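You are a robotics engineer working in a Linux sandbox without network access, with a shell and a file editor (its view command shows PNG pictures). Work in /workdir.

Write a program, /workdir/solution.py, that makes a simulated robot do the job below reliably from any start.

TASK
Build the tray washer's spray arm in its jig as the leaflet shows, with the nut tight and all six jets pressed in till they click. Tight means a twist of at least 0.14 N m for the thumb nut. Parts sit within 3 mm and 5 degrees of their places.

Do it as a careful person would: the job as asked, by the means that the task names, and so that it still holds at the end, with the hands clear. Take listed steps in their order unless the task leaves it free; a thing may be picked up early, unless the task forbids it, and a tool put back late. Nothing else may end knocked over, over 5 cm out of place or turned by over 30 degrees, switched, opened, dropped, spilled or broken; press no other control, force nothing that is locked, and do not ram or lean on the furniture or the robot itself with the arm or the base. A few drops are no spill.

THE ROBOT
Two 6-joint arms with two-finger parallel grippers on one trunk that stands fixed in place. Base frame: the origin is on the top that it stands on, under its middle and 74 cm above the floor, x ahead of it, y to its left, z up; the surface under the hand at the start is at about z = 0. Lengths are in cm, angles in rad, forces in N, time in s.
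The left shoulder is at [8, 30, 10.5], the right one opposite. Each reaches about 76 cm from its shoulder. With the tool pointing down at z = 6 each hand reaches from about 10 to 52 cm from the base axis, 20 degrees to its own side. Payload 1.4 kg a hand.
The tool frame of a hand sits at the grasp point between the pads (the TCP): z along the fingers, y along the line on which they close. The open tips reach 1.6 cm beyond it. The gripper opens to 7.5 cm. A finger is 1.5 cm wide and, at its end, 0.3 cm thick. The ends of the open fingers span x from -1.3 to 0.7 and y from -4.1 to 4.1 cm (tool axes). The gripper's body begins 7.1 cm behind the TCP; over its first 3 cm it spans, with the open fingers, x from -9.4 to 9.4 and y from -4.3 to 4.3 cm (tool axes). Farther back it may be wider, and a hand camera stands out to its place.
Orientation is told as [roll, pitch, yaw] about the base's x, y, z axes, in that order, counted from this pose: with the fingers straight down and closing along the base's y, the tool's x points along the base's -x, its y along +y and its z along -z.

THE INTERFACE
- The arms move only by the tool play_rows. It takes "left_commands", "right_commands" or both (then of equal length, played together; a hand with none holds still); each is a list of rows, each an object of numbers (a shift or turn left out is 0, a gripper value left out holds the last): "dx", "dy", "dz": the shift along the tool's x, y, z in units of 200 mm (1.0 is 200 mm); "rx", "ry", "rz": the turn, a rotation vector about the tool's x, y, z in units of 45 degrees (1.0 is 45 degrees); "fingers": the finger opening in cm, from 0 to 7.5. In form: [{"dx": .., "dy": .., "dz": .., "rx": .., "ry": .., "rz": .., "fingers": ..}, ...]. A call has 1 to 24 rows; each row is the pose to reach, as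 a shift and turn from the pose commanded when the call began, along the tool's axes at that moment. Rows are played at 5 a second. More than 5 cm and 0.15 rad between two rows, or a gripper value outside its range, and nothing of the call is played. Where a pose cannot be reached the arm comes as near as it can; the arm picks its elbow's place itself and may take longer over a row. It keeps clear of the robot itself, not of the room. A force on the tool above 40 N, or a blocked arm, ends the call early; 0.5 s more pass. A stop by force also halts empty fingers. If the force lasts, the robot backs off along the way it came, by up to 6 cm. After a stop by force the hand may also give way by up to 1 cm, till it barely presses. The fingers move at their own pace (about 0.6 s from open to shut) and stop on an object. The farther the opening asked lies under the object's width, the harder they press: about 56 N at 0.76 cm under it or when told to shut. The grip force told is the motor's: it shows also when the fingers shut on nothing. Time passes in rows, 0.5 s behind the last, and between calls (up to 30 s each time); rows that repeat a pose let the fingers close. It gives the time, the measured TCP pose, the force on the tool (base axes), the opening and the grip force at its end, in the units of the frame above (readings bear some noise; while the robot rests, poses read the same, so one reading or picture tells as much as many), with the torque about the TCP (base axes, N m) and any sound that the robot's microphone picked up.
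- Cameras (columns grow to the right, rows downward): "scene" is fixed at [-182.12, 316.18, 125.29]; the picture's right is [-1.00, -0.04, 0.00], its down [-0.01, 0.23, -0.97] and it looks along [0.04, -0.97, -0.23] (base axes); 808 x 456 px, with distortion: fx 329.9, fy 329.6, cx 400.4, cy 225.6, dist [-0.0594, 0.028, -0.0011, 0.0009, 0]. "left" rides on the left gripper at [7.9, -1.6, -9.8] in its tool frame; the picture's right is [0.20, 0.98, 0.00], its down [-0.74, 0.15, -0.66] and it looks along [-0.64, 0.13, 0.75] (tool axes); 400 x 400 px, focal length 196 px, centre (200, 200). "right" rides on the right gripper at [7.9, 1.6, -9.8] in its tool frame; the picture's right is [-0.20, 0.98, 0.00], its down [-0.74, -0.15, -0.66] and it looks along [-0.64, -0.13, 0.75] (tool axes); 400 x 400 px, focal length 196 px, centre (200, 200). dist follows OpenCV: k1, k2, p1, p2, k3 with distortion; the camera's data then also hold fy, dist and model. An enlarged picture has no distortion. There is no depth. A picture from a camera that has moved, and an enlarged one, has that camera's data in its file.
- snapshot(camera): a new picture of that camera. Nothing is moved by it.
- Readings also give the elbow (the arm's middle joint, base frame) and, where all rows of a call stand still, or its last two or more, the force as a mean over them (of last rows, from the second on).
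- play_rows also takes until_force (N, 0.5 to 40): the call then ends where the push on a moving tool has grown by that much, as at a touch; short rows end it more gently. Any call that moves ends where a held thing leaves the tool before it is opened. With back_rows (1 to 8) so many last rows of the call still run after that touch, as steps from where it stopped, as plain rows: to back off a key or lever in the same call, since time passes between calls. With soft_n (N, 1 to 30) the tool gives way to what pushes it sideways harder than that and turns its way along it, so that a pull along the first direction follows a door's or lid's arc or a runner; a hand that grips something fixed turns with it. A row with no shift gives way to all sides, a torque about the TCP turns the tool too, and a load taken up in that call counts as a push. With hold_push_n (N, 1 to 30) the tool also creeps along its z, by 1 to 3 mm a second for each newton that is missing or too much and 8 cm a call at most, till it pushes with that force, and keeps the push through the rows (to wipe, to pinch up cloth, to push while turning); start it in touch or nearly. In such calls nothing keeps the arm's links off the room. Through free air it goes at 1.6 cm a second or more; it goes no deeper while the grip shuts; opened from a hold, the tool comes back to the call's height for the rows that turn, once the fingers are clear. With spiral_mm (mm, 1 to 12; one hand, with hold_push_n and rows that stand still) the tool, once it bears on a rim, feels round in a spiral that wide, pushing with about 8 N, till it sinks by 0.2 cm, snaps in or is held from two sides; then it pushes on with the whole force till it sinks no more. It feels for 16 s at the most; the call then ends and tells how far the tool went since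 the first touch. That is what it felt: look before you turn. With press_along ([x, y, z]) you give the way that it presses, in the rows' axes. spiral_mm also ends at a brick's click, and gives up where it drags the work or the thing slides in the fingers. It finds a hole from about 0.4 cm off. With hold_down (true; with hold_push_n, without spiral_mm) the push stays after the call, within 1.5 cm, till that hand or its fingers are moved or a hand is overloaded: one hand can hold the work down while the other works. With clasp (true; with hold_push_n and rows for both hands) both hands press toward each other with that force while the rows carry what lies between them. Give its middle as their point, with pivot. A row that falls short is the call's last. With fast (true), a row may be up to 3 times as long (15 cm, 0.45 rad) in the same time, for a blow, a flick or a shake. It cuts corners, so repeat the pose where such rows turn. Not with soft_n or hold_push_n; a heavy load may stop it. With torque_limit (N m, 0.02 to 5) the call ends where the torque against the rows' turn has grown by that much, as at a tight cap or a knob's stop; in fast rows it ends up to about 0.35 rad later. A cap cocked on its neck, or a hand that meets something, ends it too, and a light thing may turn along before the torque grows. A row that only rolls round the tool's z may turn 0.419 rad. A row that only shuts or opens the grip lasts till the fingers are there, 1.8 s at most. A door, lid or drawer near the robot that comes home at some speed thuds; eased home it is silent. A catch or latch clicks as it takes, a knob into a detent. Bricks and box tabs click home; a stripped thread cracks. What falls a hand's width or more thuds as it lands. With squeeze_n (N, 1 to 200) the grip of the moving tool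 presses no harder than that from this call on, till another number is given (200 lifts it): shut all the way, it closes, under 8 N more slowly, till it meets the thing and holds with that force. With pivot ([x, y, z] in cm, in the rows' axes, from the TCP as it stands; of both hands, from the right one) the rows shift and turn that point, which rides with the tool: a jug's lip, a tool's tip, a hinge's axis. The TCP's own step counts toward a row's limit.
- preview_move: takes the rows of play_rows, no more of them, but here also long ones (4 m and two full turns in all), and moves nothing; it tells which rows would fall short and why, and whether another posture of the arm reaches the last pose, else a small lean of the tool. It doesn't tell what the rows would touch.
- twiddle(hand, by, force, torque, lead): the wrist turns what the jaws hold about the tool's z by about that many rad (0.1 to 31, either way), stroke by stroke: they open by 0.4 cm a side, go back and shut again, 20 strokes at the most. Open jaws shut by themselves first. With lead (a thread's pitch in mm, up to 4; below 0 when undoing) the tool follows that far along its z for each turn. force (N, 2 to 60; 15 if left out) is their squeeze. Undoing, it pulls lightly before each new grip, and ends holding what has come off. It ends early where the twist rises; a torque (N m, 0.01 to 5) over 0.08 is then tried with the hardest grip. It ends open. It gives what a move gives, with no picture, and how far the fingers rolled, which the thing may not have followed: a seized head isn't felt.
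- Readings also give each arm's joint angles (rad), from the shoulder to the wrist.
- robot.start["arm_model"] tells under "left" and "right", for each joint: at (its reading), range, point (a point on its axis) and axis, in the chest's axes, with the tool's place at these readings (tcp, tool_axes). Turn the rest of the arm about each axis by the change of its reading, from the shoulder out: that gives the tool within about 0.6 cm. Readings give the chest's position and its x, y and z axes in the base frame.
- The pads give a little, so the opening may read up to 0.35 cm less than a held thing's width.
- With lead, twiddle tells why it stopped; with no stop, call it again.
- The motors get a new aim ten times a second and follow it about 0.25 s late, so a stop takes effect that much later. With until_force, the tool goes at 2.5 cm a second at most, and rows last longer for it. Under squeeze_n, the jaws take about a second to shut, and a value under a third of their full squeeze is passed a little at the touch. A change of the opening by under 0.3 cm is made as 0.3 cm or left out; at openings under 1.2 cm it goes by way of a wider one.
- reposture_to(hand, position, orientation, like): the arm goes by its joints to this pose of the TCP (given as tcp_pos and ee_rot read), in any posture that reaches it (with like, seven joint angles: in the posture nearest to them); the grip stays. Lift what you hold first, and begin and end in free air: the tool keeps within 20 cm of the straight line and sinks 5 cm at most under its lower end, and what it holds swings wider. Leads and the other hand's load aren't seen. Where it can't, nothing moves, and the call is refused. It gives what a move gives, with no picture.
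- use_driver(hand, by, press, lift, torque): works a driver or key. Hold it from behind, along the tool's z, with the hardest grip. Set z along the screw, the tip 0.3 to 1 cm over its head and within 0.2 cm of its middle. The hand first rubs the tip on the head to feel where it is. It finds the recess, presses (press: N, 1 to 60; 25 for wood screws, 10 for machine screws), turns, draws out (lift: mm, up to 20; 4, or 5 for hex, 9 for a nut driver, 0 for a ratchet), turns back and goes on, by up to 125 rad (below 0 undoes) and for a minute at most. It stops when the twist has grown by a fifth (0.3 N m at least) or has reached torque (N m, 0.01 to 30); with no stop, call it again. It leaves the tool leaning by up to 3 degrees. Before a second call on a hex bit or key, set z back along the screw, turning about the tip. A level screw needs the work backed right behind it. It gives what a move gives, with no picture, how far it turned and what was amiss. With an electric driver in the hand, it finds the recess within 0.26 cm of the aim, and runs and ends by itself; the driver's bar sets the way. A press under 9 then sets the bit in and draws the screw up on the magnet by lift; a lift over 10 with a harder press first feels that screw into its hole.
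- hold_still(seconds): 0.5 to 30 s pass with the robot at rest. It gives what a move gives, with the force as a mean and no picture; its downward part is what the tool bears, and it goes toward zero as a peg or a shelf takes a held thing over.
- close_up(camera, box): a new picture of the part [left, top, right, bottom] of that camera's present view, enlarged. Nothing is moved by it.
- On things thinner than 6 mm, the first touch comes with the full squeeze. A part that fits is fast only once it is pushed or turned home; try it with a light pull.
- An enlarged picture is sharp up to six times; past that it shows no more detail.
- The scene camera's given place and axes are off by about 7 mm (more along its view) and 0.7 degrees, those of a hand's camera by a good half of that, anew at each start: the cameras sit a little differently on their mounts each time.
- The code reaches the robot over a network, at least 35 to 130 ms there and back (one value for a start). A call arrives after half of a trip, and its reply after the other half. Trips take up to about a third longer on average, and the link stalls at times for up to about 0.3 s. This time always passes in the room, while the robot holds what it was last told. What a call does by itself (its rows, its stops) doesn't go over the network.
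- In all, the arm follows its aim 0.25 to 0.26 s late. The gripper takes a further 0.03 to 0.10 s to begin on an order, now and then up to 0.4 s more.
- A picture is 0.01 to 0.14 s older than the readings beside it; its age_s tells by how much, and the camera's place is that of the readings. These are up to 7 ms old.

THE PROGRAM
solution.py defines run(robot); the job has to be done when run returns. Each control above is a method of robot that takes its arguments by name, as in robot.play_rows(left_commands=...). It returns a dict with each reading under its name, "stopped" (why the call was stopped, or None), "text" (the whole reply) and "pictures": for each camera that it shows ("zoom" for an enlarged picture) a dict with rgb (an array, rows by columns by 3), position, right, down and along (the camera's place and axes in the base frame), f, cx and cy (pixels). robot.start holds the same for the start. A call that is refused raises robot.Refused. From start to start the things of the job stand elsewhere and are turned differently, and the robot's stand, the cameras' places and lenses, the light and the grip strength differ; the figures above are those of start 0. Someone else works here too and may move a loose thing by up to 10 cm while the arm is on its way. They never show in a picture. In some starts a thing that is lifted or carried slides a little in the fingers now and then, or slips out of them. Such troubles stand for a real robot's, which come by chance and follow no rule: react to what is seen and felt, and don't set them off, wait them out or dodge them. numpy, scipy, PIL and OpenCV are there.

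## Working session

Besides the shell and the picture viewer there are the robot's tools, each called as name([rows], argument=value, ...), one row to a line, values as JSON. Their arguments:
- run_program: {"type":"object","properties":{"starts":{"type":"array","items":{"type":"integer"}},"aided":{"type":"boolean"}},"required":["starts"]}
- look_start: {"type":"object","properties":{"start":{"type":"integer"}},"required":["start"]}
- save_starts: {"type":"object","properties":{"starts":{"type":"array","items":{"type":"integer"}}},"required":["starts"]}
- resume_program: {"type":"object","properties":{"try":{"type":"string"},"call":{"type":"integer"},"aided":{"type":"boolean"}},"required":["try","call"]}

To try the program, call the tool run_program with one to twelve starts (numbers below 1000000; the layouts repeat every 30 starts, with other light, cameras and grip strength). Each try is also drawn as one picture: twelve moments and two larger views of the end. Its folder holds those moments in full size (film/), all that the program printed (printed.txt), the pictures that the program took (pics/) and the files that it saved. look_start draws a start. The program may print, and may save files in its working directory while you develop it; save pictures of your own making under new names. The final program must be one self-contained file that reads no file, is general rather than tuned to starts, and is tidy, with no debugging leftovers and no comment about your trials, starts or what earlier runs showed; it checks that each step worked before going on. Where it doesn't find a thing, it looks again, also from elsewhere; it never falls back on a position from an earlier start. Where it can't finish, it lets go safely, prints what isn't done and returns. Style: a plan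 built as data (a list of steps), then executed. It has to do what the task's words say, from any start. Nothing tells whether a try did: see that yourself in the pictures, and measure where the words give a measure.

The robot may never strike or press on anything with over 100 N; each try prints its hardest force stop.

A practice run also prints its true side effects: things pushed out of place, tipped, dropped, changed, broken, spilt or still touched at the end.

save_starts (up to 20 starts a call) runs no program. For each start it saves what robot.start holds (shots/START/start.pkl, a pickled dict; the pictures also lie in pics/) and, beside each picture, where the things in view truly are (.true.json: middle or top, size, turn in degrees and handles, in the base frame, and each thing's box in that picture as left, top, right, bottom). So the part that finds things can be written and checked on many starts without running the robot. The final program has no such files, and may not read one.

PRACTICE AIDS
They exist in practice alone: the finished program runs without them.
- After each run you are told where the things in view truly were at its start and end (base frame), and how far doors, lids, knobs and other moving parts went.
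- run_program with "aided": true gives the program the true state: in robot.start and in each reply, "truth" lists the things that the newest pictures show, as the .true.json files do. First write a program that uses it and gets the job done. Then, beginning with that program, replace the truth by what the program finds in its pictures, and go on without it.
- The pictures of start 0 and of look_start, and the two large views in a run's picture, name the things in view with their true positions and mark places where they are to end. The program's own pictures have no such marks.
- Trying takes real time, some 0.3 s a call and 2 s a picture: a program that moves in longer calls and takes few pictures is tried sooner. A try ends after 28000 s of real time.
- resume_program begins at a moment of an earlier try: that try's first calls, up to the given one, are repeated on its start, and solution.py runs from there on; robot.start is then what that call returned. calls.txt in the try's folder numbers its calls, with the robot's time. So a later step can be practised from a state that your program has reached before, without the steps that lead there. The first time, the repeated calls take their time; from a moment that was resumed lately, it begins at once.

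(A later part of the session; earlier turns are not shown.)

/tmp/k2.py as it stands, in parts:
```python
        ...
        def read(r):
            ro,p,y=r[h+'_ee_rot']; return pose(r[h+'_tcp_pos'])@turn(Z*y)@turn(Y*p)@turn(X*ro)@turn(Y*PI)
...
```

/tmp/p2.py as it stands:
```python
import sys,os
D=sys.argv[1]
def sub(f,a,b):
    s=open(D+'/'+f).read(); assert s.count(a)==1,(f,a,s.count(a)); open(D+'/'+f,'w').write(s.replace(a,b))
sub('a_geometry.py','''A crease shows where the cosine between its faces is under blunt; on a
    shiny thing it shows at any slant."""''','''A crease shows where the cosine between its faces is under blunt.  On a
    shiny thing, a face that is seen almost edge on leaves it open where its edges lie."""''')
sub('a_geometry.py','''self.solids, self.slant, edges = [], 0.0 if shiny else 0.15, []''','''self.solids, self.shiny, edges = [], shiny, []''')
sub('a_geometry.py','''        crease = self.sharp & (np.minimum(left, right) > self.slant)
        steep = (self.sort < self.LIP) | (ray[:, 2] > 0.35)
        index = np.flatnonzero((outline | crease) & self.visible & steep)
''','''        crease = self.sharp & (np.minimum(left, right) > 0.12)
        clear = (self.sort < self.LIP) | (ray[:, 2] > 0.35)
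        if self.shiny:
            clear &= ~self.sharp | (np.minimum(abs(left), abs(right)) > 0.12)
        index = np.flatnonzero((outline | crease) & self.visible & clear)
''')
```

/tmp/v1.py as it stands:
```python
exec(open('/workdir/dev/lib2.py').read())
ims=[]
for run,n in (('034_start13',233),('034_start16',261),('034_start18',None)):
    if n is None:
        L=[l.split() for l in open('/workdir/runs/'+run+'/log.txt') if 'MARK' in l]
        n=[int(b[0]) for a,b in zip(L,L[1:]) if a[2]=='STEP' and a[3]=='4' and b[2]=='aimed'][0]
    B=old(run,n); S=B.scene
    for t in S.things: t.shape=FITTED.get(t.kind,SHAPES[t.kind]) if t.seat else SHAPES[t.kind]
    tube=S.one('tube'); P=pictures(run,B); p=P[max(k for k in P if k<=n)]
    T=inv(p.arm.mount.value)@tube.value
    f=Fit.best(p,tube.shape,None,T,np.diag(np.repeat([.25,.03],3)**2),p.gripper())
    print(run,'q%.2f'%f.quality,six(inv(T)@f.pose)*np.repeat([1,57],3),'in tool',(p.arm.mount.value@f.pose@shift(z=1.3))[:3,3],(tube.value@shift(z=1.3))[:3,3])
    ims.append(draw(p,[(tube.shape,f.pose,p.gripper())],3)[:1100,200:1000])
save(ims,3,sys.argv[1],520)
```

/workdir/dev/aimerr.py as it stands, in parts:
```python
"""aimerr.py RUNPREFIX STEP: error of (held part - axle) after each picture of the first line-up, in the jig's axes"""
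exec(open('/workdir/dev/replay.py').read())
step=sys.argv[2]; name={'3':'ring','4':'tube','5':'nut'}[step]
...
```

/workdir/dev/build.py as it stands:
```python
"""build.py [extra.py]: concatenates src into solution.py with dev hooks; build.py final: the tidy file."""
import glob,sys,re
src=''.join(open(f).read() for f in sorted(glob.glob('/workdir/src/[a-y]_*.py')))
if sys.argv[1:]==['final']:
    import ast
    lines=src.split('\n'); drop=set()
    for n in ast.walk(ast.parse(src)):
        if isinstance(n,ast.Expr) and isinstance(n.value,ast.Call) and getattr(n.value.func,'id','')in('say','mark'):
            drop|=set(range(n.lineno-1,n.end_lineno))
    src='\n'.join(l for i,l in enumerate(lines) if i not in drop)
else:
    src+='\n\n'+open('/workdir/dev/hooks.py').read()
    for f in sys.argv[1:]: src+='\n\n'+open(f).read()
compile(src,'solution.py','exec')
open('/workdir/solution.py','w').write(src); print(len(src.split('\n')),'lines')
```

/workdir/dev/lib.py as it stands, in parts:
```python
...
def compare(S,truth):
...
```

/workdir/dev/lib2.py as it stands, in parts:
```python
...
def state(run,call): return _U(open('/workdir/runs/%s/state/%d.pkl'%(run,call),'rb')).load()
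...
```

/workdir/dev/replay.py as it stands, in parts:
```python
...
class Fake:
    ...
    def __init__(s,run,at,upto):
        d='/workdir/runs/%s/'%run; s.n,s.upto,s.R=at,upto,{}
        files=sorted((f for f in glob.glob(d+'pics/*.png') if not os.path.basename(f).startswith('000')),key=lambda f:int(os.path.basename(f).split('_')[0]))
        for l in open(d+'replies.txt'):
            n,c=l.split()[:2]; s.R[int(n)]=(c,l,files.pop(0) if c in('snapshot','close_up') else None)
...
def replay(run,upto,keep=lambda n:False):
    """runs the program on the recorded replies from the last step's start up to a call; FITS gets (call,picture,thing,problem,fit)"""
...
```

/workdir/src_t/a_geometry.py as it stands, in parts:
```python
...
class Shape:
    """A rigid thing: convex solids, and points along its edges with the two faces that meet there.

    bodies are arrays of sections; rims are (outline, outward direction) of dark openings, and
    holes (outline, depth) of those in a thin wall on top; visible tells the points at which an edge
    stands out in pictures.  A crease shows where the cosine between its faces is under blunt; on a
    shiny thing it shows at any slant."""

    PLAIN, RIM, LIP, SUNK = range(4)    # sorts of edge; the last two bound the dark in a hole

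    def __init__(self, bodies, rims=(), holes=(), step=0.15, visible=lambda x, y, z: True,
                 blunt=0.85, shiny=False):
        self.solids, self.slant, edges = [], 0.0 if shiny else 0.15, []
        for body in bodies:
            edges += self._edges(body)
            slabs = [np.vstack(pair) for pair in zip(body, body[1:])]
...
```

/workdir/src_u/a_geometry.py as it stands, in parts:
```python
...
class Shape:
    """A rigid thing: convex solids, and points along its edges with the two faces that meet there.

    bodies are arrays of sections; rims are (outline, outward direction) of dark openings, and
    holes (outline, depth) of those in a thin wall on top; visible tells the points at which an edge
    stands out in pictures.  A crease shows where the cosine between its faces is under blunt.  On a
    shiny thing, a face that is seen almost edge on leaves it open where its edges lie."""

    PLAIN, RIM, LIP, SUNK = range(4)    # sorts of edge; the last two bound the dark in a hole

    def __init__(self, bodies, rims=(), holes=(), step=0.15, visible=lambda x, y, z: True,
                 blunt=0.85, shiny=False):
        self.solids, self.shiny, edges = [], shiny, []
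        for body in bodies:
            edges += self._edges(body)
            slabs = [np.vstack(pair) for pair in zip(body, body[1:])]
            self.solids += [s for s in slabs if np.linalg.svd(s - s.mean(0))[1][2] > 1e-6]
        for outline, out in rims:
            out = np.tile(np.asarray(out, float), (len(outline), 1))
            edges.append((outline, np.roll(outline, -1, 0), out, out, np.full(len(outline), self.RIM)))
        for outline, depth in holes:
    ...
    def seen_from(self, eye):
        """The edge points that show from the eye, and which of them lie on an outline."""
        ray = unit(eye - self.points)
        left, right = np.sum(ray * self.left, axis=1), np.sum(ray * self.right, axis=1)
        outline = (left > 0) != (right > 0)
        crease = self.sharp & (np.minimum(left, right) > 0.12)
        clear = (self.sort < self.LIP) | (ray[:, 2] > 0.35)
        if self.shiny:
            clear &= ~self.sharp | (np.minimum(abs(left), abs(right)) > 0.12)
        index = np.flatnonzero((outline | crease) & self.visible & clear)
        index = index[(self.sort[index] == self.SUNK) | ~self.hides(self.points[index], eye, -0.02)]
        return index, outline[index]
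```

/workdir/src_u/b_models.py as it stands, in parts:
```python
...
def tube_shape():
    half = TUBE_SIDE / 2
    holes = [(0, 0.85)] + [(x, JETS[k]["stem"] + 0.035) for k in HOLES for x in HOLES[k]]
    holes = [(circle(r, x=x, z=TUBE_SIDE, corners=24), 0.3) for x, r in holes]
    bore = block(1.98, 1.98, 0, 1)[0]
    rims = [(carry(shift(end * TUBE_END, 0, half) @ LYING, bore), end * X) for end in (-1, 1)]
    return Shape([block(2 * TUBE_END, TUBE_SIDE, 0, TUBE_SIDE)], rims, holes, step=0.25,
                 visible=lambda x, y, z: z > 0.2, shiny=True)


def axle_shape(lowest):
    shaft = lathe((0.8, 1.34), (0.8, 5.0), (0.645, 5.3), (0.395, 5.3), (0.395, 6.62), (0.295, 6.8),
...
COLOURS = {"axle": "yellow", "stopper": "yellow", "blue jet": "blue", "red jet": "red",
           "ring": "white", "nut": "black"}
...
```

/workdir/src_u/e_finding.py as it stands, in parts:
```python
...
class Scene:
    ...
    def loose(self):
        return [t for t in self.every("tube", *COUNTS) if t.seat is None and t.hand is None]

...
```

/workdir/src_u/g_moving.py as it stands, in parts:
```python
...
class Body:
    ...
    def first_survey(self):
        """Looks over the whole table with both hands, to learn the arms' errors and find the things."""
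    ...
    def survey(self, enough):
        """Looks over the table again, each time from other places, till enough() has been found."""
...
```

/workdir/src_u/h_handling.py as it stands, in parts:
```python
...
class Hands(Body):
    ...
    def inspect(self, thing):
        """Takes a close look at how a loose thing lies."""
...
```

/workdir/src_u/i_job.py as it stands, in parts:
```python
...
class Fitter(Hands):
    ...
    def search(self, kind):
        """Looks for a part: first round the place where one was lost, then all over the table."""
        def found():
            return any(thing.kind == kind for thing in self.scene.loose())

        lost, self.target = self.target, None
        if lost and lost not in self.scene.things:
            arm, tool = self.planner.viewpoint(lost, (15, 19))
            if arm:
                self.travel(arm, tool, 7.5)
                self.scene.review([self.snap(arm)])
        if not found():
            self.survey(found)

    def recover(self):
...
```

View /tmp/m.png

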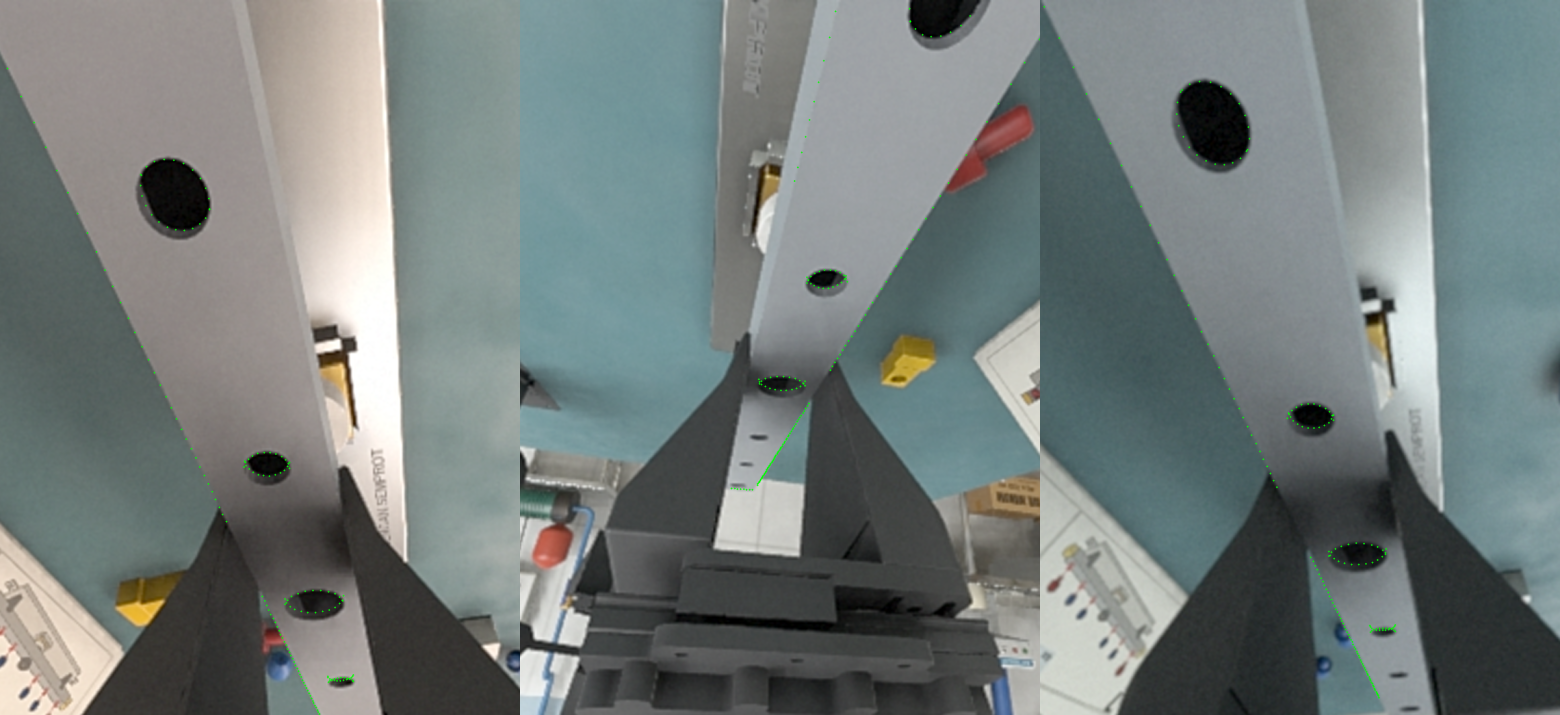

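```bash
cd /workdir && python - <<'EOF'
import glob,os
for d in sorted(glob.glob('runs/034_start*')):
    L=[l.split() for l in open(d+'/log.txt') if 'MARK' in l]
    m=[int(b[0]) for a,b in zip(L,L[1:]) if a[2]=='STEP' and a[3]=='4' and b[2]=='aimed']
    T={int(l.split()[0]):eval(l[l.index('['):]) for l in open(d+'/truth.txt')}
    g=[l for l in open(d+'/log.txt') if '# grip tube' in l and int(l.split()[0])<m[0]][-1].strip()
    print(d[-8:],[x[1:] for x in T[max(k for k in T if k<=m[0])] if 'tube' in x[0]],g)
EOF
grep -h -A12 '"spray tube"' shots/0/pics/*.true.json | head -30 | tr -d '\n ' | cut -c1-400; sed -n '/^class Arm/,/^class Thing/p' src/c_estimation.py
```

```text
_start11 [[[36.3, 11.6, 9.6], -136.0, 2, [7.7, 11.5]]] 250 # grip tube 2.57 2.60 [-0.15 -0.08  0.03 -0.   -0.    0.01]
_start13 [[[32.5, -10.8, 9.6], -89.0, 1, [7.8, 11.3]]] 216 # grip tube 2.56 2.60 [-0.13 -0.17 -0.06  0.   -0.01 -0.  ]
_start14 [[[32.3, -10.9, 9.5], 90.0, 0, [8.2, 10.9]]] 176 # grip tube 2.55 2.60 [-0.07  0.   -0.06  0.   -0.    0.  ]
_start15 [[[32.4, 9.2, 9.9], 91.0, 3, [8.0, 11.7]]] 252 # grip tube 2.56 2.60 [ 0.06  0.02 -0.14  0.   -0.   -0.  ]
_start16 [[[32.4, -1.3, 9.6], -91.0, 3, [7.9, 11.3]]] 245 # grip tube 2.58 2.60 [ 0.14 -0.06  0.25  0.01  0.    0.  ]
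_start17 [[[32.4, -6.2, 9.8], 89.0, 1, [8.3, 11.2]]] 171 # grip tube 2.58 2.60 [-0.26  0.04 -0.17 -0.   -0.01 -0.  ]
_start18 [[[32.4, -5.9, 9.7], -89.0, 1, [8.2, 11.3]]] 241 # grip tube 2.56 2.60 [ 0.07 -0.05  0.03 -0.    0.    0.  ]
_start19 [[[32.5, 3.9, 9.5], -90.0, 2, [8.1, 10.9]]] 284 # grip tube 2.57 2.60 [-0.02 -0.01  0.05  0.   -0.   -0.01]
4_start3 [[[36.5, 11.9, 8.2], 45.0, 3, [5.9, 10.6]]] 220 # grip tube 2.57 2.60 [ 0.04  0.02  0.02  0.   -0.   -0.  ]
4_start4 [[[32.4, -20.9, 9.5], 90.0, 0, [8.1, 10.8]]] 191 # grip tube 2.58 2.60 [-0.03 -0.03 -0.    0.    0.   -0.  ]
4_start7 [[[32.4, -6.0, 9.7], -90.0, 1, [8.4, 11.1]]] 181 # grip tube 2.57 2.60 [-0.09  0.05 -0.05 -0.   -0.   -0.  ]
4_start9 [[[32.4, 18.9, 9.8], 90.0, 1, [8.4, 11.2]]] 210 # grip tube 2.58 2.60 [ 0.1  -0.06  0.07  0.    0.   -0.  ]
{"time_s":0.0,"things":[{"name":"spraytube","centre":[11.8,1.8,1.3],"size":[36.0,2.6,2.6],"yaw":87.0,"tilt":0,"foot_top_z":[0.0,2.6]},{"name":"endstopper","centre":[51.2,44.3,1.0],"size":[4.8,2.6,1.9],"yaw":132.0,"tilt":0,"foot_top_z":[0.0,1.9],"box":[272,203,296,225]},{"name":"endstopper","centre":[38.3,-16.0,1.0],"size":[4.8,2.6,1.9],"yaw":174.0,"tilt":0,"foot_top_z":[0.0,1.9]},{"name":"thumbnut
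class Arm:
    """The readings of one arm, and the estimates of their errors."""

    PLAY = 0.0023                   # how far the base joint may trail its motor
    DRIFT = np.array([0.002, 0.003, 0.003, 0.003, 0.003, 0.003])    # errors that vary with posture

    def __init__(self, belief, start, name):
        self.name, self.side, self.play = name, 1 if name == "left" else -1, 0.0
        chest = pose(start["chest position"], np.array(start["chest axes"]).T)
        self.chain = Chain(start["arm_model"][name], chest)
        self.joints = self.aim = self.drift_joints = self.chain.at
        self.way_out = None         # a free posture to go back to while the hand is close to things
        self.note(start)
        self.told_mount = inv(self.read) @ camera_pose(start["pictures"][name])
        self.mount = Estimate(belief, self.told_mount, (0.3, 0.3, 0.7, 0.006, 0.006, 0.006))
        self.offset = Estimate(belief, np.zeros(6), (0.012, 0.018, 0.018, 0.055, 0.055, 0.055))
        self.foot = pose(self.chain.point[0])
        self.stand = Estimate(belief, self.foot, (3, 3, 1.5, 0.01, 0.02, 1e-4))
        self.drift = Estimate(belief, np.zeros(6), self.DRIFT)
        self.estimates = [self.stand, self.offset, self.drift, self.mount]
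        self.body = gripper_points(self.told_mount)
        self.cast = np.zeros(3, np.float32)
        self.anchor(belief)

    def anchor(self, belief):
        """Uses that the fingertips lie within some millimetres of where they are read."""
        belief.absorb(lambda: (self.pose - self.read)[:3, 3] / 0.5, self.estimates)

    def note(self, reply):
        """Takes over the readings of a reply."""
        roll, pitch, yaw = reply[self.name + "_ee_rot"]
        self.read = (pose(reply[self.name + "_tcp_pos"]) @ turn(Z * yaw) @ turn(Y * pitch)
                     @ turn(X * roll) @ turn(Y * PI))
        coarse = np.array(reply[self.name + "_joint angles"])[Chain.USED]
        fine = self.chain.inverse(self.read)
        joints = fine if abs(fine - coarse).max() < 0.03 else coarse
        self.play = np.clip(self.play - joints[0] + self.joints[0], -self.PLAY, self.PLAY)
        self.joints = joints
        self.gap, self.grip = reply[self.name + "_finger_gap"], reply[self.name + "_finger_force"]
        self.force, self.torque = (np.array(reply[self.name + key]) for key in ("_force", "_ft_torque"))

    def wander(self, joints):
        """Forgets of the drift as much as the way to this posture calls for."""
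        way = abs(joints - self.drift_joints)
        kept = np.exp(-way / 0.15 - way.max() / 0.6)
        self.drift.value, self.drift_joints = self.drift.value * kept, joints
        self.drift.fade(kept)
        self.drift.loosen(self.DRIFT * np.sqrt(1 - kept ** 2))

    def pose_at(self, joints, play=0.0):
        """Where the tool truly is at these joint readings."""
        joints = joints + self.offset.value + self.drift.value + play * np.eye(6)[0]
        return self.stand.value @ inv(self.foot) @ self.chain.forward(joints)

    def joints_for(self, poses):
        """The joint readings at which the tool truly has these poses."""
        joints = self.chain.inverse(self.foot @ inv(self.stand.value) @ poses)
        return joints - self.offset.value - self.drift.value

    @property
    def pose(self):
        return self.pose_at(self.joints, self.play)
```

```bash
cd /workdir && python /tmp/p1.py src && python /tmp/p2.py src && python - <<'EOF'
exec(open('/workdir/dev/ed.py').read())
sub('a_geometry.py','''        crease = self.sharp & (np.minimum(left, right) > 0.12)
        clear = (self.sort < self.LIP) | (ray[:, 2] > 0.35)
        if self.shiny:
            clear &= ~self.sharp | (np.minimum(abs(left), abs(right)) > 0.12)
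''','''        low, high = np.minimum(left, right), np.maximum(left, right)
        crease = self.sharp & (low > (0 if self.shiny else 0.15))
        clear = (self.sort < self.LIP) | (ray[:, 2] > 0.35)
        if self.shiny:
            clear &= ~self.sharp | (low < -0.06 * high) | (low > 0.17 * high)
''')
EOF
python /tmp/v1.py /tmp/m.png; cat dev/tsurvey.py; ls runs | tr '\n' ' ' | cut -c1-1500; ls dev
```

```text
034_start13 q0.91 [ 0.31 -0.01 -0.19  1.77 -1.06  0.41] in tool [-2.87 -0.02  1.51] [-2.62  0.03  1.27]
034_start16 q0.95 [-0.28  0.04 -0.26  4.58  0.97 -0.46] in tool [-0.2  -0.01  1.54] [-0.07 -0.09  1.2 ]
034_start18 q0.87 [ 0.12  0.1  -0.05  3.19 -1.24  0.49] in tool [-2.42 -0.    1.35] [-2.34 -0.02  1.28]
exec(open('/workdir/dev/lib.py').read())
def boot(run):
    S,A,P,Zs,truth=load(run); t=time.time()
    for p in P[:2]+Zs[::-1]: S.measure_fingers(p)
    calibrate_joints(S.belief,S.arms,P); t1=time.time(); S.find_large(P); t2=time.time(); S.find_small(P,['yellow','red','blue','white','black'])
    print(run[-8:],'t %.1f %.1f %.1f'%(t1-t,t2-t1,time.time()-t2),*[np.degrees(a.offset.value) for a in S.arms],'jig',six(S.one('jig').pose)[[0,1,5]]); print(compare(S,truth))
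    return S,P
if __name__=='__main__':
    for r in sys.argv[1:]:
        S,P=boot(r)
    save([draw(p,[(t.shape,inv(p.camera)@t.pose,S.blockers(p,t.shape,inv(p.camera)@t.pose,[t])) for t in S.things]) for p in [P[i] for i in (3,4,5,6,7,12,15,16,17,18,19,20)]],4)
002_start1 003_start0 004_start0 005_start0 006_start0 006_start5 007_start0 008_start30 009_start0 010_start0 010_start60 011_start0 011_start1 011_start2 011_start3 011_start4 011_start5 011_start6 011_start7 012_start10 012_start11 012_start12 012_start13 012_start14 012_start8 012_start9 013_start5 014_start0 014_start5 015_start0 015_start5 016_start0 017_start0 017_start1 017_start4 017_start7 018_start0 019_start0 020_start0 021_start0 022_start0 023_start0 024_start0 025_start0 026_start0 027_start0 028_start0 029_start0 030_start0 031_start0 031_start1 031_start4 031_start5 032_start10 032_start11 032_start12 032_start13 032_start2 032_start3 032_start4 032_start5 032_start6 032_start7 032_start8 032_start9 033_start11 033_start12 034_start11 034_start13 034_start14 034_start15 034_start16 034_start17 034_start18 034_start19 034_start3 034_start4 034_start7 034_start9 
aim2.py
aimerr.py
back.py
base.py
bench.py
build.py
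bundle.py
data.py
dry.py
ed.py
errfit.py
fit1.py
fit2.py
fit3.py
hooks.py
hops.sh
jets.py
kin.py
lg.sh
lib.py
lib2.py
logger.py
mont.py
rect.py
replay.py
rp.sh
sfit.py
shp.py
sift.py
stiff.py
strain.py
tr.sh
tsurvey.py
tu.py
```

```bash
cd /workdir && cat > dev/tsurvey2.py <<'EOF'
"""tsurvey2.py RUN..: replay the first survey of full runs and compare with the truth"""
exec(open('/workdir/dev/replay.py').read())
for run in sys.argv[1:]:
    d='/workdir/runs/'+run; B=state(run,0); B.robot=Fake(run,0,999); B.first_survey(); n=B.robot.n
    truth={}
    for l in open(d+'/truth.txt'):
        if int(l.split()[0])<=n:
            for x in eval(l[l.index('['):]): truth[(x[0],tuple(x[1]))]=dict(name=x[0],centre=x[1],yaw=x[2])
    print(run,[s for s in compare(B.scene,list(truth.values())).split('; ') if s[:4] in('tube','axle','MISS','EXTR')],flush=True)
EOF
R="034_start11 034_start13 034_start14 034_start15 034_start16 034_start17 034_start18 034_start19 034_start3 034_start4 034_start7 034_start9"
(SRC=src_v3 timeout 560 python dev/tsurvey2.py $R > /tmp/a.txt 2>&1 &); timeout 560 python dev/tsurvey2.py $R; sleep 5; echo; cat /tmp/a.txt
```

```text
034_start11 ['axle -0.1,0.5,0.0/-2', 'tube 0.1,-0.1,0.0/-0']
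034_start13 ['axle 0.3,0.1,0.0/-3', 'tube -0.1,-0.2,0.0/1']
034_start14 ['tube -0.1,-0.2,0.0/-0', 'axle -0.1,-0.1,0.0/-7']
034_start15 ['axle 0.0,0.5,0.0/1', 'tube -0.4,0.1,-0.0/-0']
034_start16 ['axle 0.4,-0.1,0.0/2', 'tube -0.1,-0.1,0.0/1']
034_start17 ['axle -0.1,0.1,0.0/5', 'tube -0.3,-0.1,0.0/0']
034_start18 ['axle 0.1,-0.0,0.0/-5', 'tube -0.3,-0.1,0.0/-0']
034_start19 ['tube -0.3,-0.3,0.0/0', 'axle -0.3,-0.3,0.0/8']
034_start3 ['tube -0.1,-0.1,0.0/0', 'MISSING axle [11.7, -20.3, 3.4]', 'EXTRA stopper [ 10.95 -20.39   0.94]', 'EXTRA stopper [ 11.44 -21.26   2.4 ]', 'EXTRA stopper [ 11.19 -20.82   0.94]']
034_start4 ['axle -0.5,-0.0,0.0/-3', 'tube -0.5,0.2,0.0/-1']
034_start7 ['tube -0.1,-0.0,0.0/1', 'axle 0.3,0.1,0.0/-1']
034_start9 ['axle 0.0,-0.8,0.0/-6', 'tube -0.2,-0.1,0.0/0']

034_start11 ['axle -0.2,0.2,0.0/-2', 'tube -0.3,-0.2,0.0/0']
034_start13 ['axle 0.3,0.1,0.0/-3', 'tube -0.1,-0.2,0.0/0']
034_start14 ['tube -0.0,-0.2,0.0/-0', 'axle -0.2,-0.0,0.0/-7']
034_start15 ['axle 0.2,0.3,0.0/1', 'tube -0.3,0.1,-0.0/1']
034_start16 ['axle 0.4,-0.1,0.0/2', 'tube -0.1,-0.1,0.0/1']
034_start17 ['axle -0.2,0.1,0.0/5', 'tube -0.3,-0.1,0.0/0']
034_start18 ['axle 0.1,-0.0,0.0/-5', 'tube -0.3,-0.1,0.0/-0']
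034_start19 ['tube -0.3,-0.2,0.0/0', 'axle -0.3,-0.3,0.0/8']
034_start3 ['tube -0.1,-0.1,0.0/0', 'axle -0.3,0.3,0.0/0']
034_start4 ['axle -0.7,0.1,0.0/-3', 'tube -0.5,0.2,-0.0/-1']
034_start7 ['tube -0.1,-0.1,0.0/1', 'axle 0.3,0.1,0.0/-1']
034_start9 ['axle 0.0,-0.8,0.0/-6', 'tube -0.2,-0.1,0.0/0']
```

```bash
cd /workdir && sed -n '215,$p' src/e_finding.py
```

```text
        """The pictures that show a good part of a thing, the best first."""
        ranked = []
        for picture in pictures:
            T = inv(picture.camera) @ place
            points = carry(T, shape.points[::1 + len(shape.points) // 80])
            seen = picture.inside(picture.project(points)) & (points[:, 2] > 3)
            for other, where in self.blockers(picture, shape, T):
                if other is not shape:
                    seen &= ~other.hides(carry(inv(where), points), inv(where)[:3, 3], 0)
            if seen.mean() > 0.3:
                ranked.append((seen.mean() ** 2 * picture.f / norm(points.mean(0)), picture))
        return [picture for _, picture in sorted(ranked, key=lambda entry: -entry[0])]

    def find_large(self, pictures):
        """Finds those of the large things that are not known yet."""
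        top = TopView(pictures)
        taken = top.mean([2 * p.shows("grey") - 1 for p in pictures]).astype(np.float32) / 2
        if self.table is None:
            bare = (cv2.blur(taken, (9, 9)) < -0.35).astype(np.uint8)
            _, labels, sizes, _ = cv2.connectedComponentsWithStats(bare)
            large = (sizes[labels, cv2.CC_STAT_AREA] > 2500) & (bare > 0)
            self.table = top.within(GRID[large], 2.5)
        for kind, pattern in PATTERNS.items():
            if self.one(kind):
                continue
            for thing in self.things:
                taken[top.within(thing.corners, 0.5)] = -0.1
            yaws = np.arange(0, 2 * PI if kind == "leaflet" else PI, PI / 45)
            thing, tried = Thing(self.belief, kind, np.eye(4), 1.0), []
            spread = (1.2, 1.2, 0.01 if kind in ("jig", "tube") else 0.3, 0.002, 0.002, 0.04)
            for x, y, yaw in top.matches(taken, pattern, yaws, 3):
                thing.put(spot_at(x, y, yaw), spread)
                views = self.best_views(pictures, thing.shape, thing.pose)
                fits = [self.fit(picture, thing).quality for picture in views[:4]]
                tried.append((sum(fits) / max(len(fits), 2), thing.pose, views))
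            quality, place, views = max(tried, key=lambda entry: entry[0])
            say("#", kind, np.array([t[0] for t in tried]))
            if quality > 0.35:
                thing.put(place, spread)
                self.things.append(thing)
                got = [self.measure(picture, thing, 0.4) for picture in views[:12]]
                say("#  ", np.array(got) * 1)

    def unexplained(self, picture, colour, but=()):
        """How far pixels are of a colour; nan where the gripper or a known thing is in view."""
        back = inv(picture.camera)
        known = [(thing.shape, back @ thing.pose) for thing in self.things if thing not in but
                 and (thing.kind != "jig" or colour in ("white", "black"))]
        return np.where(picture.room() & ~picture.cover(known, 2), picture.shows(colour), np.nan)

    def recognise(self, pictures, kinds, spot, reach, but=()):
        """The (quality, kind, pose) of the small thing that shows within reach of a spot."""
        colour, guesses, floor = COLOURS[kinds[0]], [], self.floor(spot)
        views = []
        for picture in pictures:
            share = picture.shows(colour)
            open_share = self.unexplained(picture, colour, but)
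            views.append((picture, np.where(np.isnan(open_share), 0.3 * share - 0.3, 2 * share - 1)
                          .astype(np.float32), inv(picture.camera)))
        for kind in kinds:
            for number, rest in enumerate(RESTS[kind]):
                upright = abs(rest[2, 2]) > 0.99 and kind != "stopper"
                for yaw in np.arange(24 if not upright else 1 if kind in ROUND else 6) * PI / 12:
                    place = spot_at(spot[0], spot[1], yaw, floor) @ rest
                    score, middle, spots = 0.0, carry(place, SHAPES[kind].middle), []
                    for picture, signs, back in views:
                        seen = carry(back, middle)
                        scale = picture.f / norm(seen)
                        area, step = picture.best_overlap(signs, SHAPES[kind], back @ place,
                                                          reach * scale)
                        score += area / scale ** 2
                        spots.append(picture.ground(picture.project(seen) + step, middle[2]))
                    guesses.append((score, kind, number, yaw, (spots[0] - middle)[:2] + spot[:2]))
        guesses.sort(key=lambda guess: -guess[0])
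        tried, (picture, _, back) = [], views[0]
        for score, kind, number, yaw, (x, y) in guesses:
            share = max(score, 0) / max(guesses[0][0], 1e-6)
            alike = [t[4] for t in tried if t[1] == kind and t[3] == number]
            if (share > 0.5 or not tried) and len(alike) < 3 and all(np.cos(yaw - np.array(alike)) < 0.8):
                place = spot_at(x, y, yaw, self.floor((x, y))) @ RESTS[kind][number]
                root = np.kron(np.eye(2), place[:3, :3].T) * (0.3, 0.3, 0.4, 0.06, 0.06, 0.15)
                fit = Fit(picture, SHAPES[kind], colour, back @ place, root @ root.T,
                          self.blockers(picture, SHAPES[kind], back @ place, but))
                odds = 1.0 if number == 0 else 0.97 if kind in self.fallen else 0.75
                tried.append((fit.quality * share * odds, kind, place, number, yaw))
        say("#   ", ["%s%d %.2f %d" % (t[1], t[3], t[0], np.degrees(t[4]))
                     for t in sorted(tried, key=lambda t: -t[0])[:4]])
        return max(tried, key=lambda entry: entry[0])[:3]

    def identify(self, picture, thing):
        """Finds anew of which kind a small thing is, and how it lies, from a close picture."""
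        kinds = [kind for kind in COLOURS if COLOURS[kind] == COLOURS[thing.kind]]
        _, thing.kind, place = self.recognise([picture], kinds, thing.middle, 2.0, [thing])
        thing.shape, tried = SHAPES[thing.kind], []
        ray = (picture.camera - place)[:3, 3]
        for raised, height, tilt, odds in ((0, 0.02, 0.005, 1), (0.4, 0.4, 0.2, 0.9),
                                           (1.4, 0.5, 0.2, 0.88)):
            spread = (0.4, 0.4, height, tilt, tilt, 0.15)
            thing.put(pose(raised * ray / ray[2]) @ place, spread)
            fit = self.fit(picture, thing)
            tried.append((odds * fit.quality, fit, thing.value, spread))
        quality, fit, place, spread = max(tried, key=lambda entry: entry[0])
        thing.put(place, spread)
        thing.stir((1, 1, 0, 0, 0, 0.5))
        if quality > 0.5:
            self.accept(picture, thing, fit)
        return quality > 0.5

    def find_small(self, pictures, colours):
        """Adds the small things of these colours that show and are not known yet."""
        top = TopView(pictures)
        allowed = self.table.copy()
        for thing in self.every("pole", "foot", "leaflet"):
            allowed &= ~top.within(thing.corners, 0.5)
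        for colour in colours:
            left, kinds = allowed.copy(), [k for k in COLOURS if COLOURS[k] == colour]
            for _ in range(12):
                missing = [k for k in kinds if len(self.every(k)) < COUNTS[k]]
                if not missing:
                    break
                votes = top.mean([self.unexplained(p, colour) for p in pictures]).astype(np.float32)
                if colour in ("white", "black"):
                    votes = cv2.blur(votes, (6, 6)) - 1.5 * cv2.blur(votes, (21, 21))
                else:
                    votes = cv2.blur(votes, (3, 3))
                cell = np.unravel_index((votes * left).argmax(), votes.shape)
                spot = GRID[cell].astype(float)
                if votes[cell] * left[cell] < 0.15:
                    break
                left &= norm(GRID - spot, axis=-1) > 1.2
                views = self.best_views(pictures, SHAPES["nut"], shift(*spot[:2], self.floor(spot)))
                if views:
                    quality, kind, place = self.recognise(views[:3], kinds, spot, 2.0)
                    say("#", colour, spot, round(votes[cell], 2), kind, round(quality, 2))
                    if quality > 0.35:
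                        self.things.append(Thing(self.belief, kind, place, ROUGHLY))

    def missing(self):
        """The colours of which a part is not known."""
        return list(dict.fromkeys(COLOURS[k] for k in COUNTS if len(self.every(k)) < COUNTS[k]))

    def loose(self):
        return [t for t in self.every("tube", *COUNTS) if t.seat is None and t.hand is None]

    def neighbour(self, thing, within):
        """The loose part that lies nearest to a thing, if any lies within a distance."""
        points = carry(thing.pose, thing.shape.points[::3])
        gaps = {other: other.shape.distance(carry(inv(other.pose), points)).min()
                for other in self.loose() if other is not thing}
        return min((other for other in gaps if gaps[other] < within), key=gaps.get, default=None)

    def blame_neighbour(self, thing, within):
        other = self.neighbour(thing, within)
        if other:
            other.in_the_way = True

    def is_gone(self, picture, thing):
        """Whether the picture shows a thing's place well, but not its colour there."""
        T = inv(picture.camera) @ thing.pose
        middle = carry(T, thing.shape.middle)
        if middle[2] < 5 or norm(middle) > 35 or not picture.inside(picture.project(middle), 15):
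            return False
        whole = picture.cover([(thing.shape, T)])
        nearer = [(shape, place) for shape, place in self.blockers(picture, thing.shape, T, [thing])
                  if shape.hides(carry(inv(place) @ T, thing.shape.points[::10]),
                                 inv(place)[:3, 3], 0).mean() > 0.2]
        free = whole & picture.room() & ~picture.cover(nearer)
        colour = COLOURS.get(thing.kind, "grey")
        for other in {"red", "blue", "yellow"} - {colour}:
            free &= picture.shows(other) < 0.5
        return free.sum() > 0.6 * whole.sum() and picture.shows(colour)[free].mean() < 0.25

    def review(self, pictures, but=None):
        """Brings what is known up to date with some pictures of the camera's whole view."""
        for picture in pictures:
            astray = functools.partial(picture.arm.offset.loosen, 0.012)
            for thing in self.every(*PATTERNS):
                if thing.hand is None and self.best_views([picture], thing.shape, thing.pose):
                    self.measure(picture, thing, 0.55, astray if thing.kind == "jig" else None)
            for thing in self.loose():
                if thing is not but and self.is_gone(picture, thing):
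                    say("# gone", thing.kind, thing.middle)
                    self.things.remove(thing)
        if not all(map(self.one, PATTERNS)):
            self.find_large(pictures)
        if self.missing():
            self.find_small(pictures, self.missing())

    def room(self, points, spare, but):
        """For each row of points, the least room that they leave to the things, less their spare."""
        room = np.full(len(points), 5.0)
        for thing in self.things:
            if thing.hand is None and thing not in but:
                corners, grown = thing.corners, 3 + spare[:, None]
                near = ((points > corners.min(0) - grown) & (points < corners.max(0) + grown)).all(-1)
                which, point = np.nonzero(near)
                if len(which):
                    distance = thing.shape.distance(carry(inv(thing.pose), points[which, point]))
                    np.minimum.at(room, which, distance - spare[point] - BERTH.get(thing.kind, 0))
        return room

    def clearance(self, arm, joints, gaps, load=None, but=()):
        """For each posture, the room that the arm leaves to the table, and to the things."""
        links = arm.chain.links(joints + arm.offset.value + arm.drift.value)
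        stand = arm.stand.value @ inv(arm.foot)
        tools = stand @ links[-1] @ arm.chain.tool
        points, opening, spare = arm.body
        points = points + np.broadcast_to(gaps, len(joints))[:, None, None] * opening
        if load is not None:
            extra = carry(load.value, load.shape.points[::1 + len(load.shape.points) // 150])
            points = np.concatenate([points, np.broadcast_to(extra, (len(joints),) + extra.shape)], 1)
            spare = np.r_[spare, np.zeros(len(extra))]
        elbow, bend = arm.chain.point[2:4]
        balls = [(links[3], arm.chain.wrist), (links[2], bend), (links[2], (elbow + bend) / 2)]
        balls = np.stack([(stand @ link @ np.r_[point, 1])[:, :3] for link, point in balls], 1)
        points, spare = np.concatenate([carry(tools, points), balls], 1), np.r_[spare, 5, 5, 5]
        return (points[..., 2] - spare).min(1), self.room(points, spare, but)
```

```bash
cd /workdir && (V=1 SRC=src_v3 python dev/tsurvey2.py 034_start3 | grep -B1 yellow > /tmp/a.txt &); V=1 python dev/tsurvey2.py 034_start3 | grep -B1 yellow; sleep 3; echo; cat /tmp/a.txt; grep -h -B1 "# yellow" runs/034_start*/log.txt | grep "^56 #    \[" | cut -c9-70 | grep axle | awk '{print}' | head -24
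```

```text
#    ['stopper0 0.48 224', 'axle0 0.48 29', 'stopper4 0.34 29', 'stopper4 0.34 210']
# yellow [ 11.6 -18.8   1. ] 1.0 stopper 0.48
#    ['stopper0 0.88 239', 'stopper3 0.60 239', 'stopper1 0.40 59', 'stopper2 0.38 59']
# yellow [ 0. 14.  1.] 1.0 stopper 0.88
#    ['stopper0 0.55 75', 'stopper0 0.50 29', 'stopper0 0.47 270', 'stopper3 0.41 75']
# yellow [70.4 26.4  1. ] 0.96 stopper 0.55
#    ['stopper4 0.53 0', 'stopper4 0.52 180', 'axle0 0.50 45', 'stopper2 0.48 90']
# yellow [ 11.6 -24.8   1. ] 0.93 stopper 0.53
#    ['stopper0 0.93 210']
# yellow [ 13.2 -20.8   1. ] 0.7 stopper 0.93
#    ['stopper1 0.00 270']
# yellow [ 11.6 -30.4   1. ] 0.21 stopper 0.0

#    ['axle0 0.61 29', 'stopper0 0.45 270', 'stopper1 0.38 90', 'stopper4 0.37 119']
# yellow [ 11.2 -19.2   1. ] 1.0 axle 0.61
#    ['stopper0 0.88 239', 'stopper3 0.59 239', 'stopper1 0.41 59', 'stopper2 0.38 59']
# yellow [ 0. 14.  1.] 1.0 stopper 0.88
#    ['stopper0 0.54 75', 'stopper0 0.51 29', 'stopper0 0.51 270', 'stopper3 0.42 255']
# yellow [70.4 26.4  1. ] 0.96 stopper 0.54
['axle0 0.75 45', 'axle0 0.40 0', 'stopper0 0.36 75', 'stopper
['axle0 0.72 75', 'axle0 0.71 0', 'stopper4 0.42 135', 'stoppe
['axle0 0.69 59', 'axle0 0.61 0', 'stopper4 0.40 150', 'stoppe
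['axle0 0.74 29', 'axle0 0.47 75', 'stopper0 0.33 14', 'stoppe
['axle0 0.79 45', 'stopper0 0.46 330', 'axle0 0.41 0', 'stoppe
['axle0 0.52 75', 'axle0 0.50 0', 'stopper0 0.46 344', 'stoppe
['axle0 0.63 14', 'axle0 0.53 75', 'stopper0 0.47 29', 'stoppe
['axle0 0.81 29', 'axle0 0.67 75', 'stopper4 0.42 119', 'stopp
['axle0 0.61 29', 'stopper0 0.45 270', 'stopper1 0.38 90', 'st
['axle0 0.70 75', 'axle0 0.70 0', 'stopper0 0.45 344', 'stoppe
['axle0 0.69 0', 'axle0 0.60 75', 'stopper4 0.34 75', 'stopper
['axle0 0.74 75', 'axle0 0.71 0', 'stopper0 0.37 285', 'stoppe
```

```bash
cd /workdir && python - <<'EOF'
exec(open('/workdir/dev/ed.py').read())
sub('a_geometry.py','''        if self.shiny:
            clear &= ~self.sharp | (low < -0.06 * high) | (low > 0.17 * high)
''','''        clear &= ~self.sharp | (low <= self.glancing[0] * high) | (low >= self.glancing[1] * high)
''')
sub('a_geometry.py','''A crease shows where the cosine between its faces is under blunt.  On a
    shiny thing, a face that is seen almost edge on leaves it open where its edges lie."""''','''A crease shows where the cosine between its faces is under blunt; on a
    shiny thing it shows at any slant.  glancing bounds the slopes of view at which a face is too
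    narrow to tell its two edges apart."""''')
sub('a_geometry.py','''blunt=0.85, shiny=False):
        self.solids, self.shiny, edges = [], shiny, []''','''blunt=0.85, shiny=False, glancing=(0, 0)):
        self.solids, self.shiny, self.glancing, edges = [], shiny, glancing, []''')
sub('b_models.py','z > 0.2, shiny=True)\n\n\ndef axle','z > 0.2, shiny=True, glancing=(-0.06, 0.17))\n\n\ndef axle')
sub('i_job.py','''        """Looks for a part: first round the place where one was lost, then all over the table."""
        def found():
            return any(thing.kind == kind for thing in self.scene.loose())

        lost, self.target = self.target, None
''','''        """Looks for a part: round the place where one was lost, among the things of its colour,
        and all over the table."""
        def found():
            return any(thing.kind == kind for thing in self.scene.loose())

        lost, self.target = self.target, None
''')
sub('i_job.py','''        if not found():
            self.survey(found)
''','''        for thing in self.scene.loose():
            if not (found() or thing.inspected) and COLOURS.get(thing.kind) == COLOURS.get(kind):
                self.inspect(thing)
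        if not found():
            self.survey(found)
''')
EOF
python /tmp/v1.py /tmp/m.png; python dev/tsurvey2.py 034_start3; sed -n '/^class Thing/,$p' src/c_estimation.py
```

```text
034_start13 q0.91 [ 0.31 -0.01 -0.19  1.77 -1.06  0.41] in tool [-2.87 -0.02  1.51] [-2.62  0.03  1.27]
034_start16 q0.95 [-0.28  0.04 -0.26  4.58  0.97 -0.46] in tool [-0.2  -0.01  1.54] [-0.07 -0.09  1.2 ]
034_start18 q0.87 [ 0.12  0.1  -0.05  3.19 -1.24  0.49] in tool [-2.42 -0.    1.35] [-2.34 -0.02  1.28]
034_start3 ['tube -0.1,-0.1,0.0/0', 'axle -0.2,0.4,0.0/0']
class Thing(Estimate):
    """A thing in the room; its estimate is in the base frame, or in that of the holding hand."""

    def __init__(self, belief, kind, place, spread):
        super().__init__(belief, place, np.zeros(6))
        self.kind, self.shape = kind, SHAPES[kind]
        self.hand, self.grasp, self.seat, self.angle = None, None, None, 0.0
        self.inspected, self.in_the_way, self.setbacks, self.tried = False, False, 0, []
        self.put(place, spread)

    def put(self, place, spread):
        """Starts the estimate anew."""
        self.value = place
        self.fade(np.zeros(6))
        self.stir(spread)

    def stir(self, spread):
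        """Adds doubt along and about the axes of the frame that the estimate is in."""
        self.loosen(spread, self.value[:3, :3].T)

    def pass_to(self, hand):
        """Takes the estimate into the frame of a hand, or with None back to the base frame."""
        self.belief.recast(self, lambda: inv(hand.pose) @ self.pose if hand else self.pose,
                           (hand or self.hand).estimates + [self])
        self.hand = hand

    @property
    def pose(self):
        return self.hand.pose @ self.value if self.hand else self.value

    @property
    def middle(self):
        return carry(self.pose, self.shape.middle)

    @property
    def rest(self):
        """The number of the way in which it lies."""
        return int(np.argmax([rest[2, :3] @ self.pose[2, :3] for rest in RESTS[self.kind]]))

    @property
    def corners(self):
        return carry(self.pose, self.shape.corners)


def camera_pose(data):
    return pose(data["position"], squared(np.array([data[k] for k in ("right", "down", "along")]).T))


class Arm:
    """The readings of one arm, and the estimates of their errors."""

    PLAY = 0.0023                   # how far the base joint may trail its motor
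    DRIFT = np.array([0.002, 0.003, 0.003, 0.003, 0.003, 0.003])    # errors that vary with posture

    def __init__(self, belief, start, name):
        self.name, self.side, self.play = name, 1 if name == "left" else -1, 0.0
        chest = pose(start["chest position"], np.array(start["chest axes"]).T)
        self.chain = Chain(start["arm_model"][name], chest)
        self.joints = self.aim = self.drift_joints = self.chain.at
        self.way_out = None         # a free posture to go back to while the hand is close to things
        self.note(start)
        self.told_mount = inv(self.read) @ camera_pose(start["pictures"][name])
        self.mount = Estimate(belief, self.told_mount, (0.3, 0.3, 0.7, 0.006, 0.006, 0.006))
        self.offset = Estimate(belief, np.zeros(6), (0.012, 0.018, 0.018, 0.055, 0.055, 0.055))
        self.foot = pose(self.chain.point[0])
        self.stand = Estimate(belief, self.foot, (3, 3, 1.5, 0.01, 0.02, 1e-4))
        self.drift = Estimate(belief, np.zeros(6), self.DRIFT)
        self.estimates = [self.stand, self.offset, self.drift, self.mount]
        self.body = gripper_points(self.told_mount)
        self.cast = np.zeros(3, np.float32)
        self.anchor(belief)

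    def anchor(self, belief):
        """Uses that the fingertips lie within some millimetres of where they are read."""
        belief.absorb(lambda: (self.pose - self.read)[:3, 3] / 0.5, self.estimates)

    def note(self, reply):
        """Takes over the readings of a reply."""
        roll, pitch, yaw = reply[self.name + "_ee_rot"]
        self.read = (pose(reply[self.name + "_tcp_pos"]) @ turn(Z * yaw) @ turn(Y * pitch)
                     @ turn(X * roll) @ turn(Y * PI))
        coarse = np.array(reply[self.name + "_joint angles"])[Chain.USED]
        fine = self.chain.inverse(self.read)
        joints = fine if abs(fine - coarse).max() < 0.03 else coarse
        self.play = np.clip(self.play - joints[0] + self.joints[0], -self.PLAY, self.PLAY)
        self.joints = joints
        self.gap, self.grip = reply[self.name + "_finger_gap"], reply[self.name + "_finger_force"]
        self.force, self.torque = (np.array(reply[self.name + key]) for key in ("_force", "_ft_torque"))

    def wander(self, joints):
        """Forgets of the drift as much as the way to this posture calls for."""
        way = abs(joints - self.drift_joints)
        kept = np.exp(-way / 0.15 - way.max() / 0.6)
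        self.drift.value, self.drift_joints = self.drift.value * kept, joints
        self.drift.fade(kept)
        self.drift.loosen(self.DRIFT * np.sqrt(1 - kept ** 2))

    def pose_at(self, joints, play=0.0):
        """Where the tool truly is at these joint readings."""
        joints = joints + self.offset.value + self.drift.value + play * np.eye(6)[0]
        return self.stand.value @ inv(self.foot) @ self.chain.forward(joints)

    def joints_for(self, poses):
        """The joint readings at which the tool truly has these poses."""
        joints = self.chain.inverse(self.foot @ inv(self.stand.value) @ poses)
        return joints - self.offset.value - self.drift.value

    @property
    def pose(self):
        return self.pose_at(self.joints, self.play)
```

```bash
cd /workdir && rm -rf src_t src_u && python dev/build.py && rm -rf src_v4 && cp -r src src_v4 && python -m pyflakes solution.py 2>&1 | head; df -h /workdir | tail -1
```

```text
2434 lines
python3.13: No module named pyflakes
/dev/vda        252G  5.1G   77G   7% /
```

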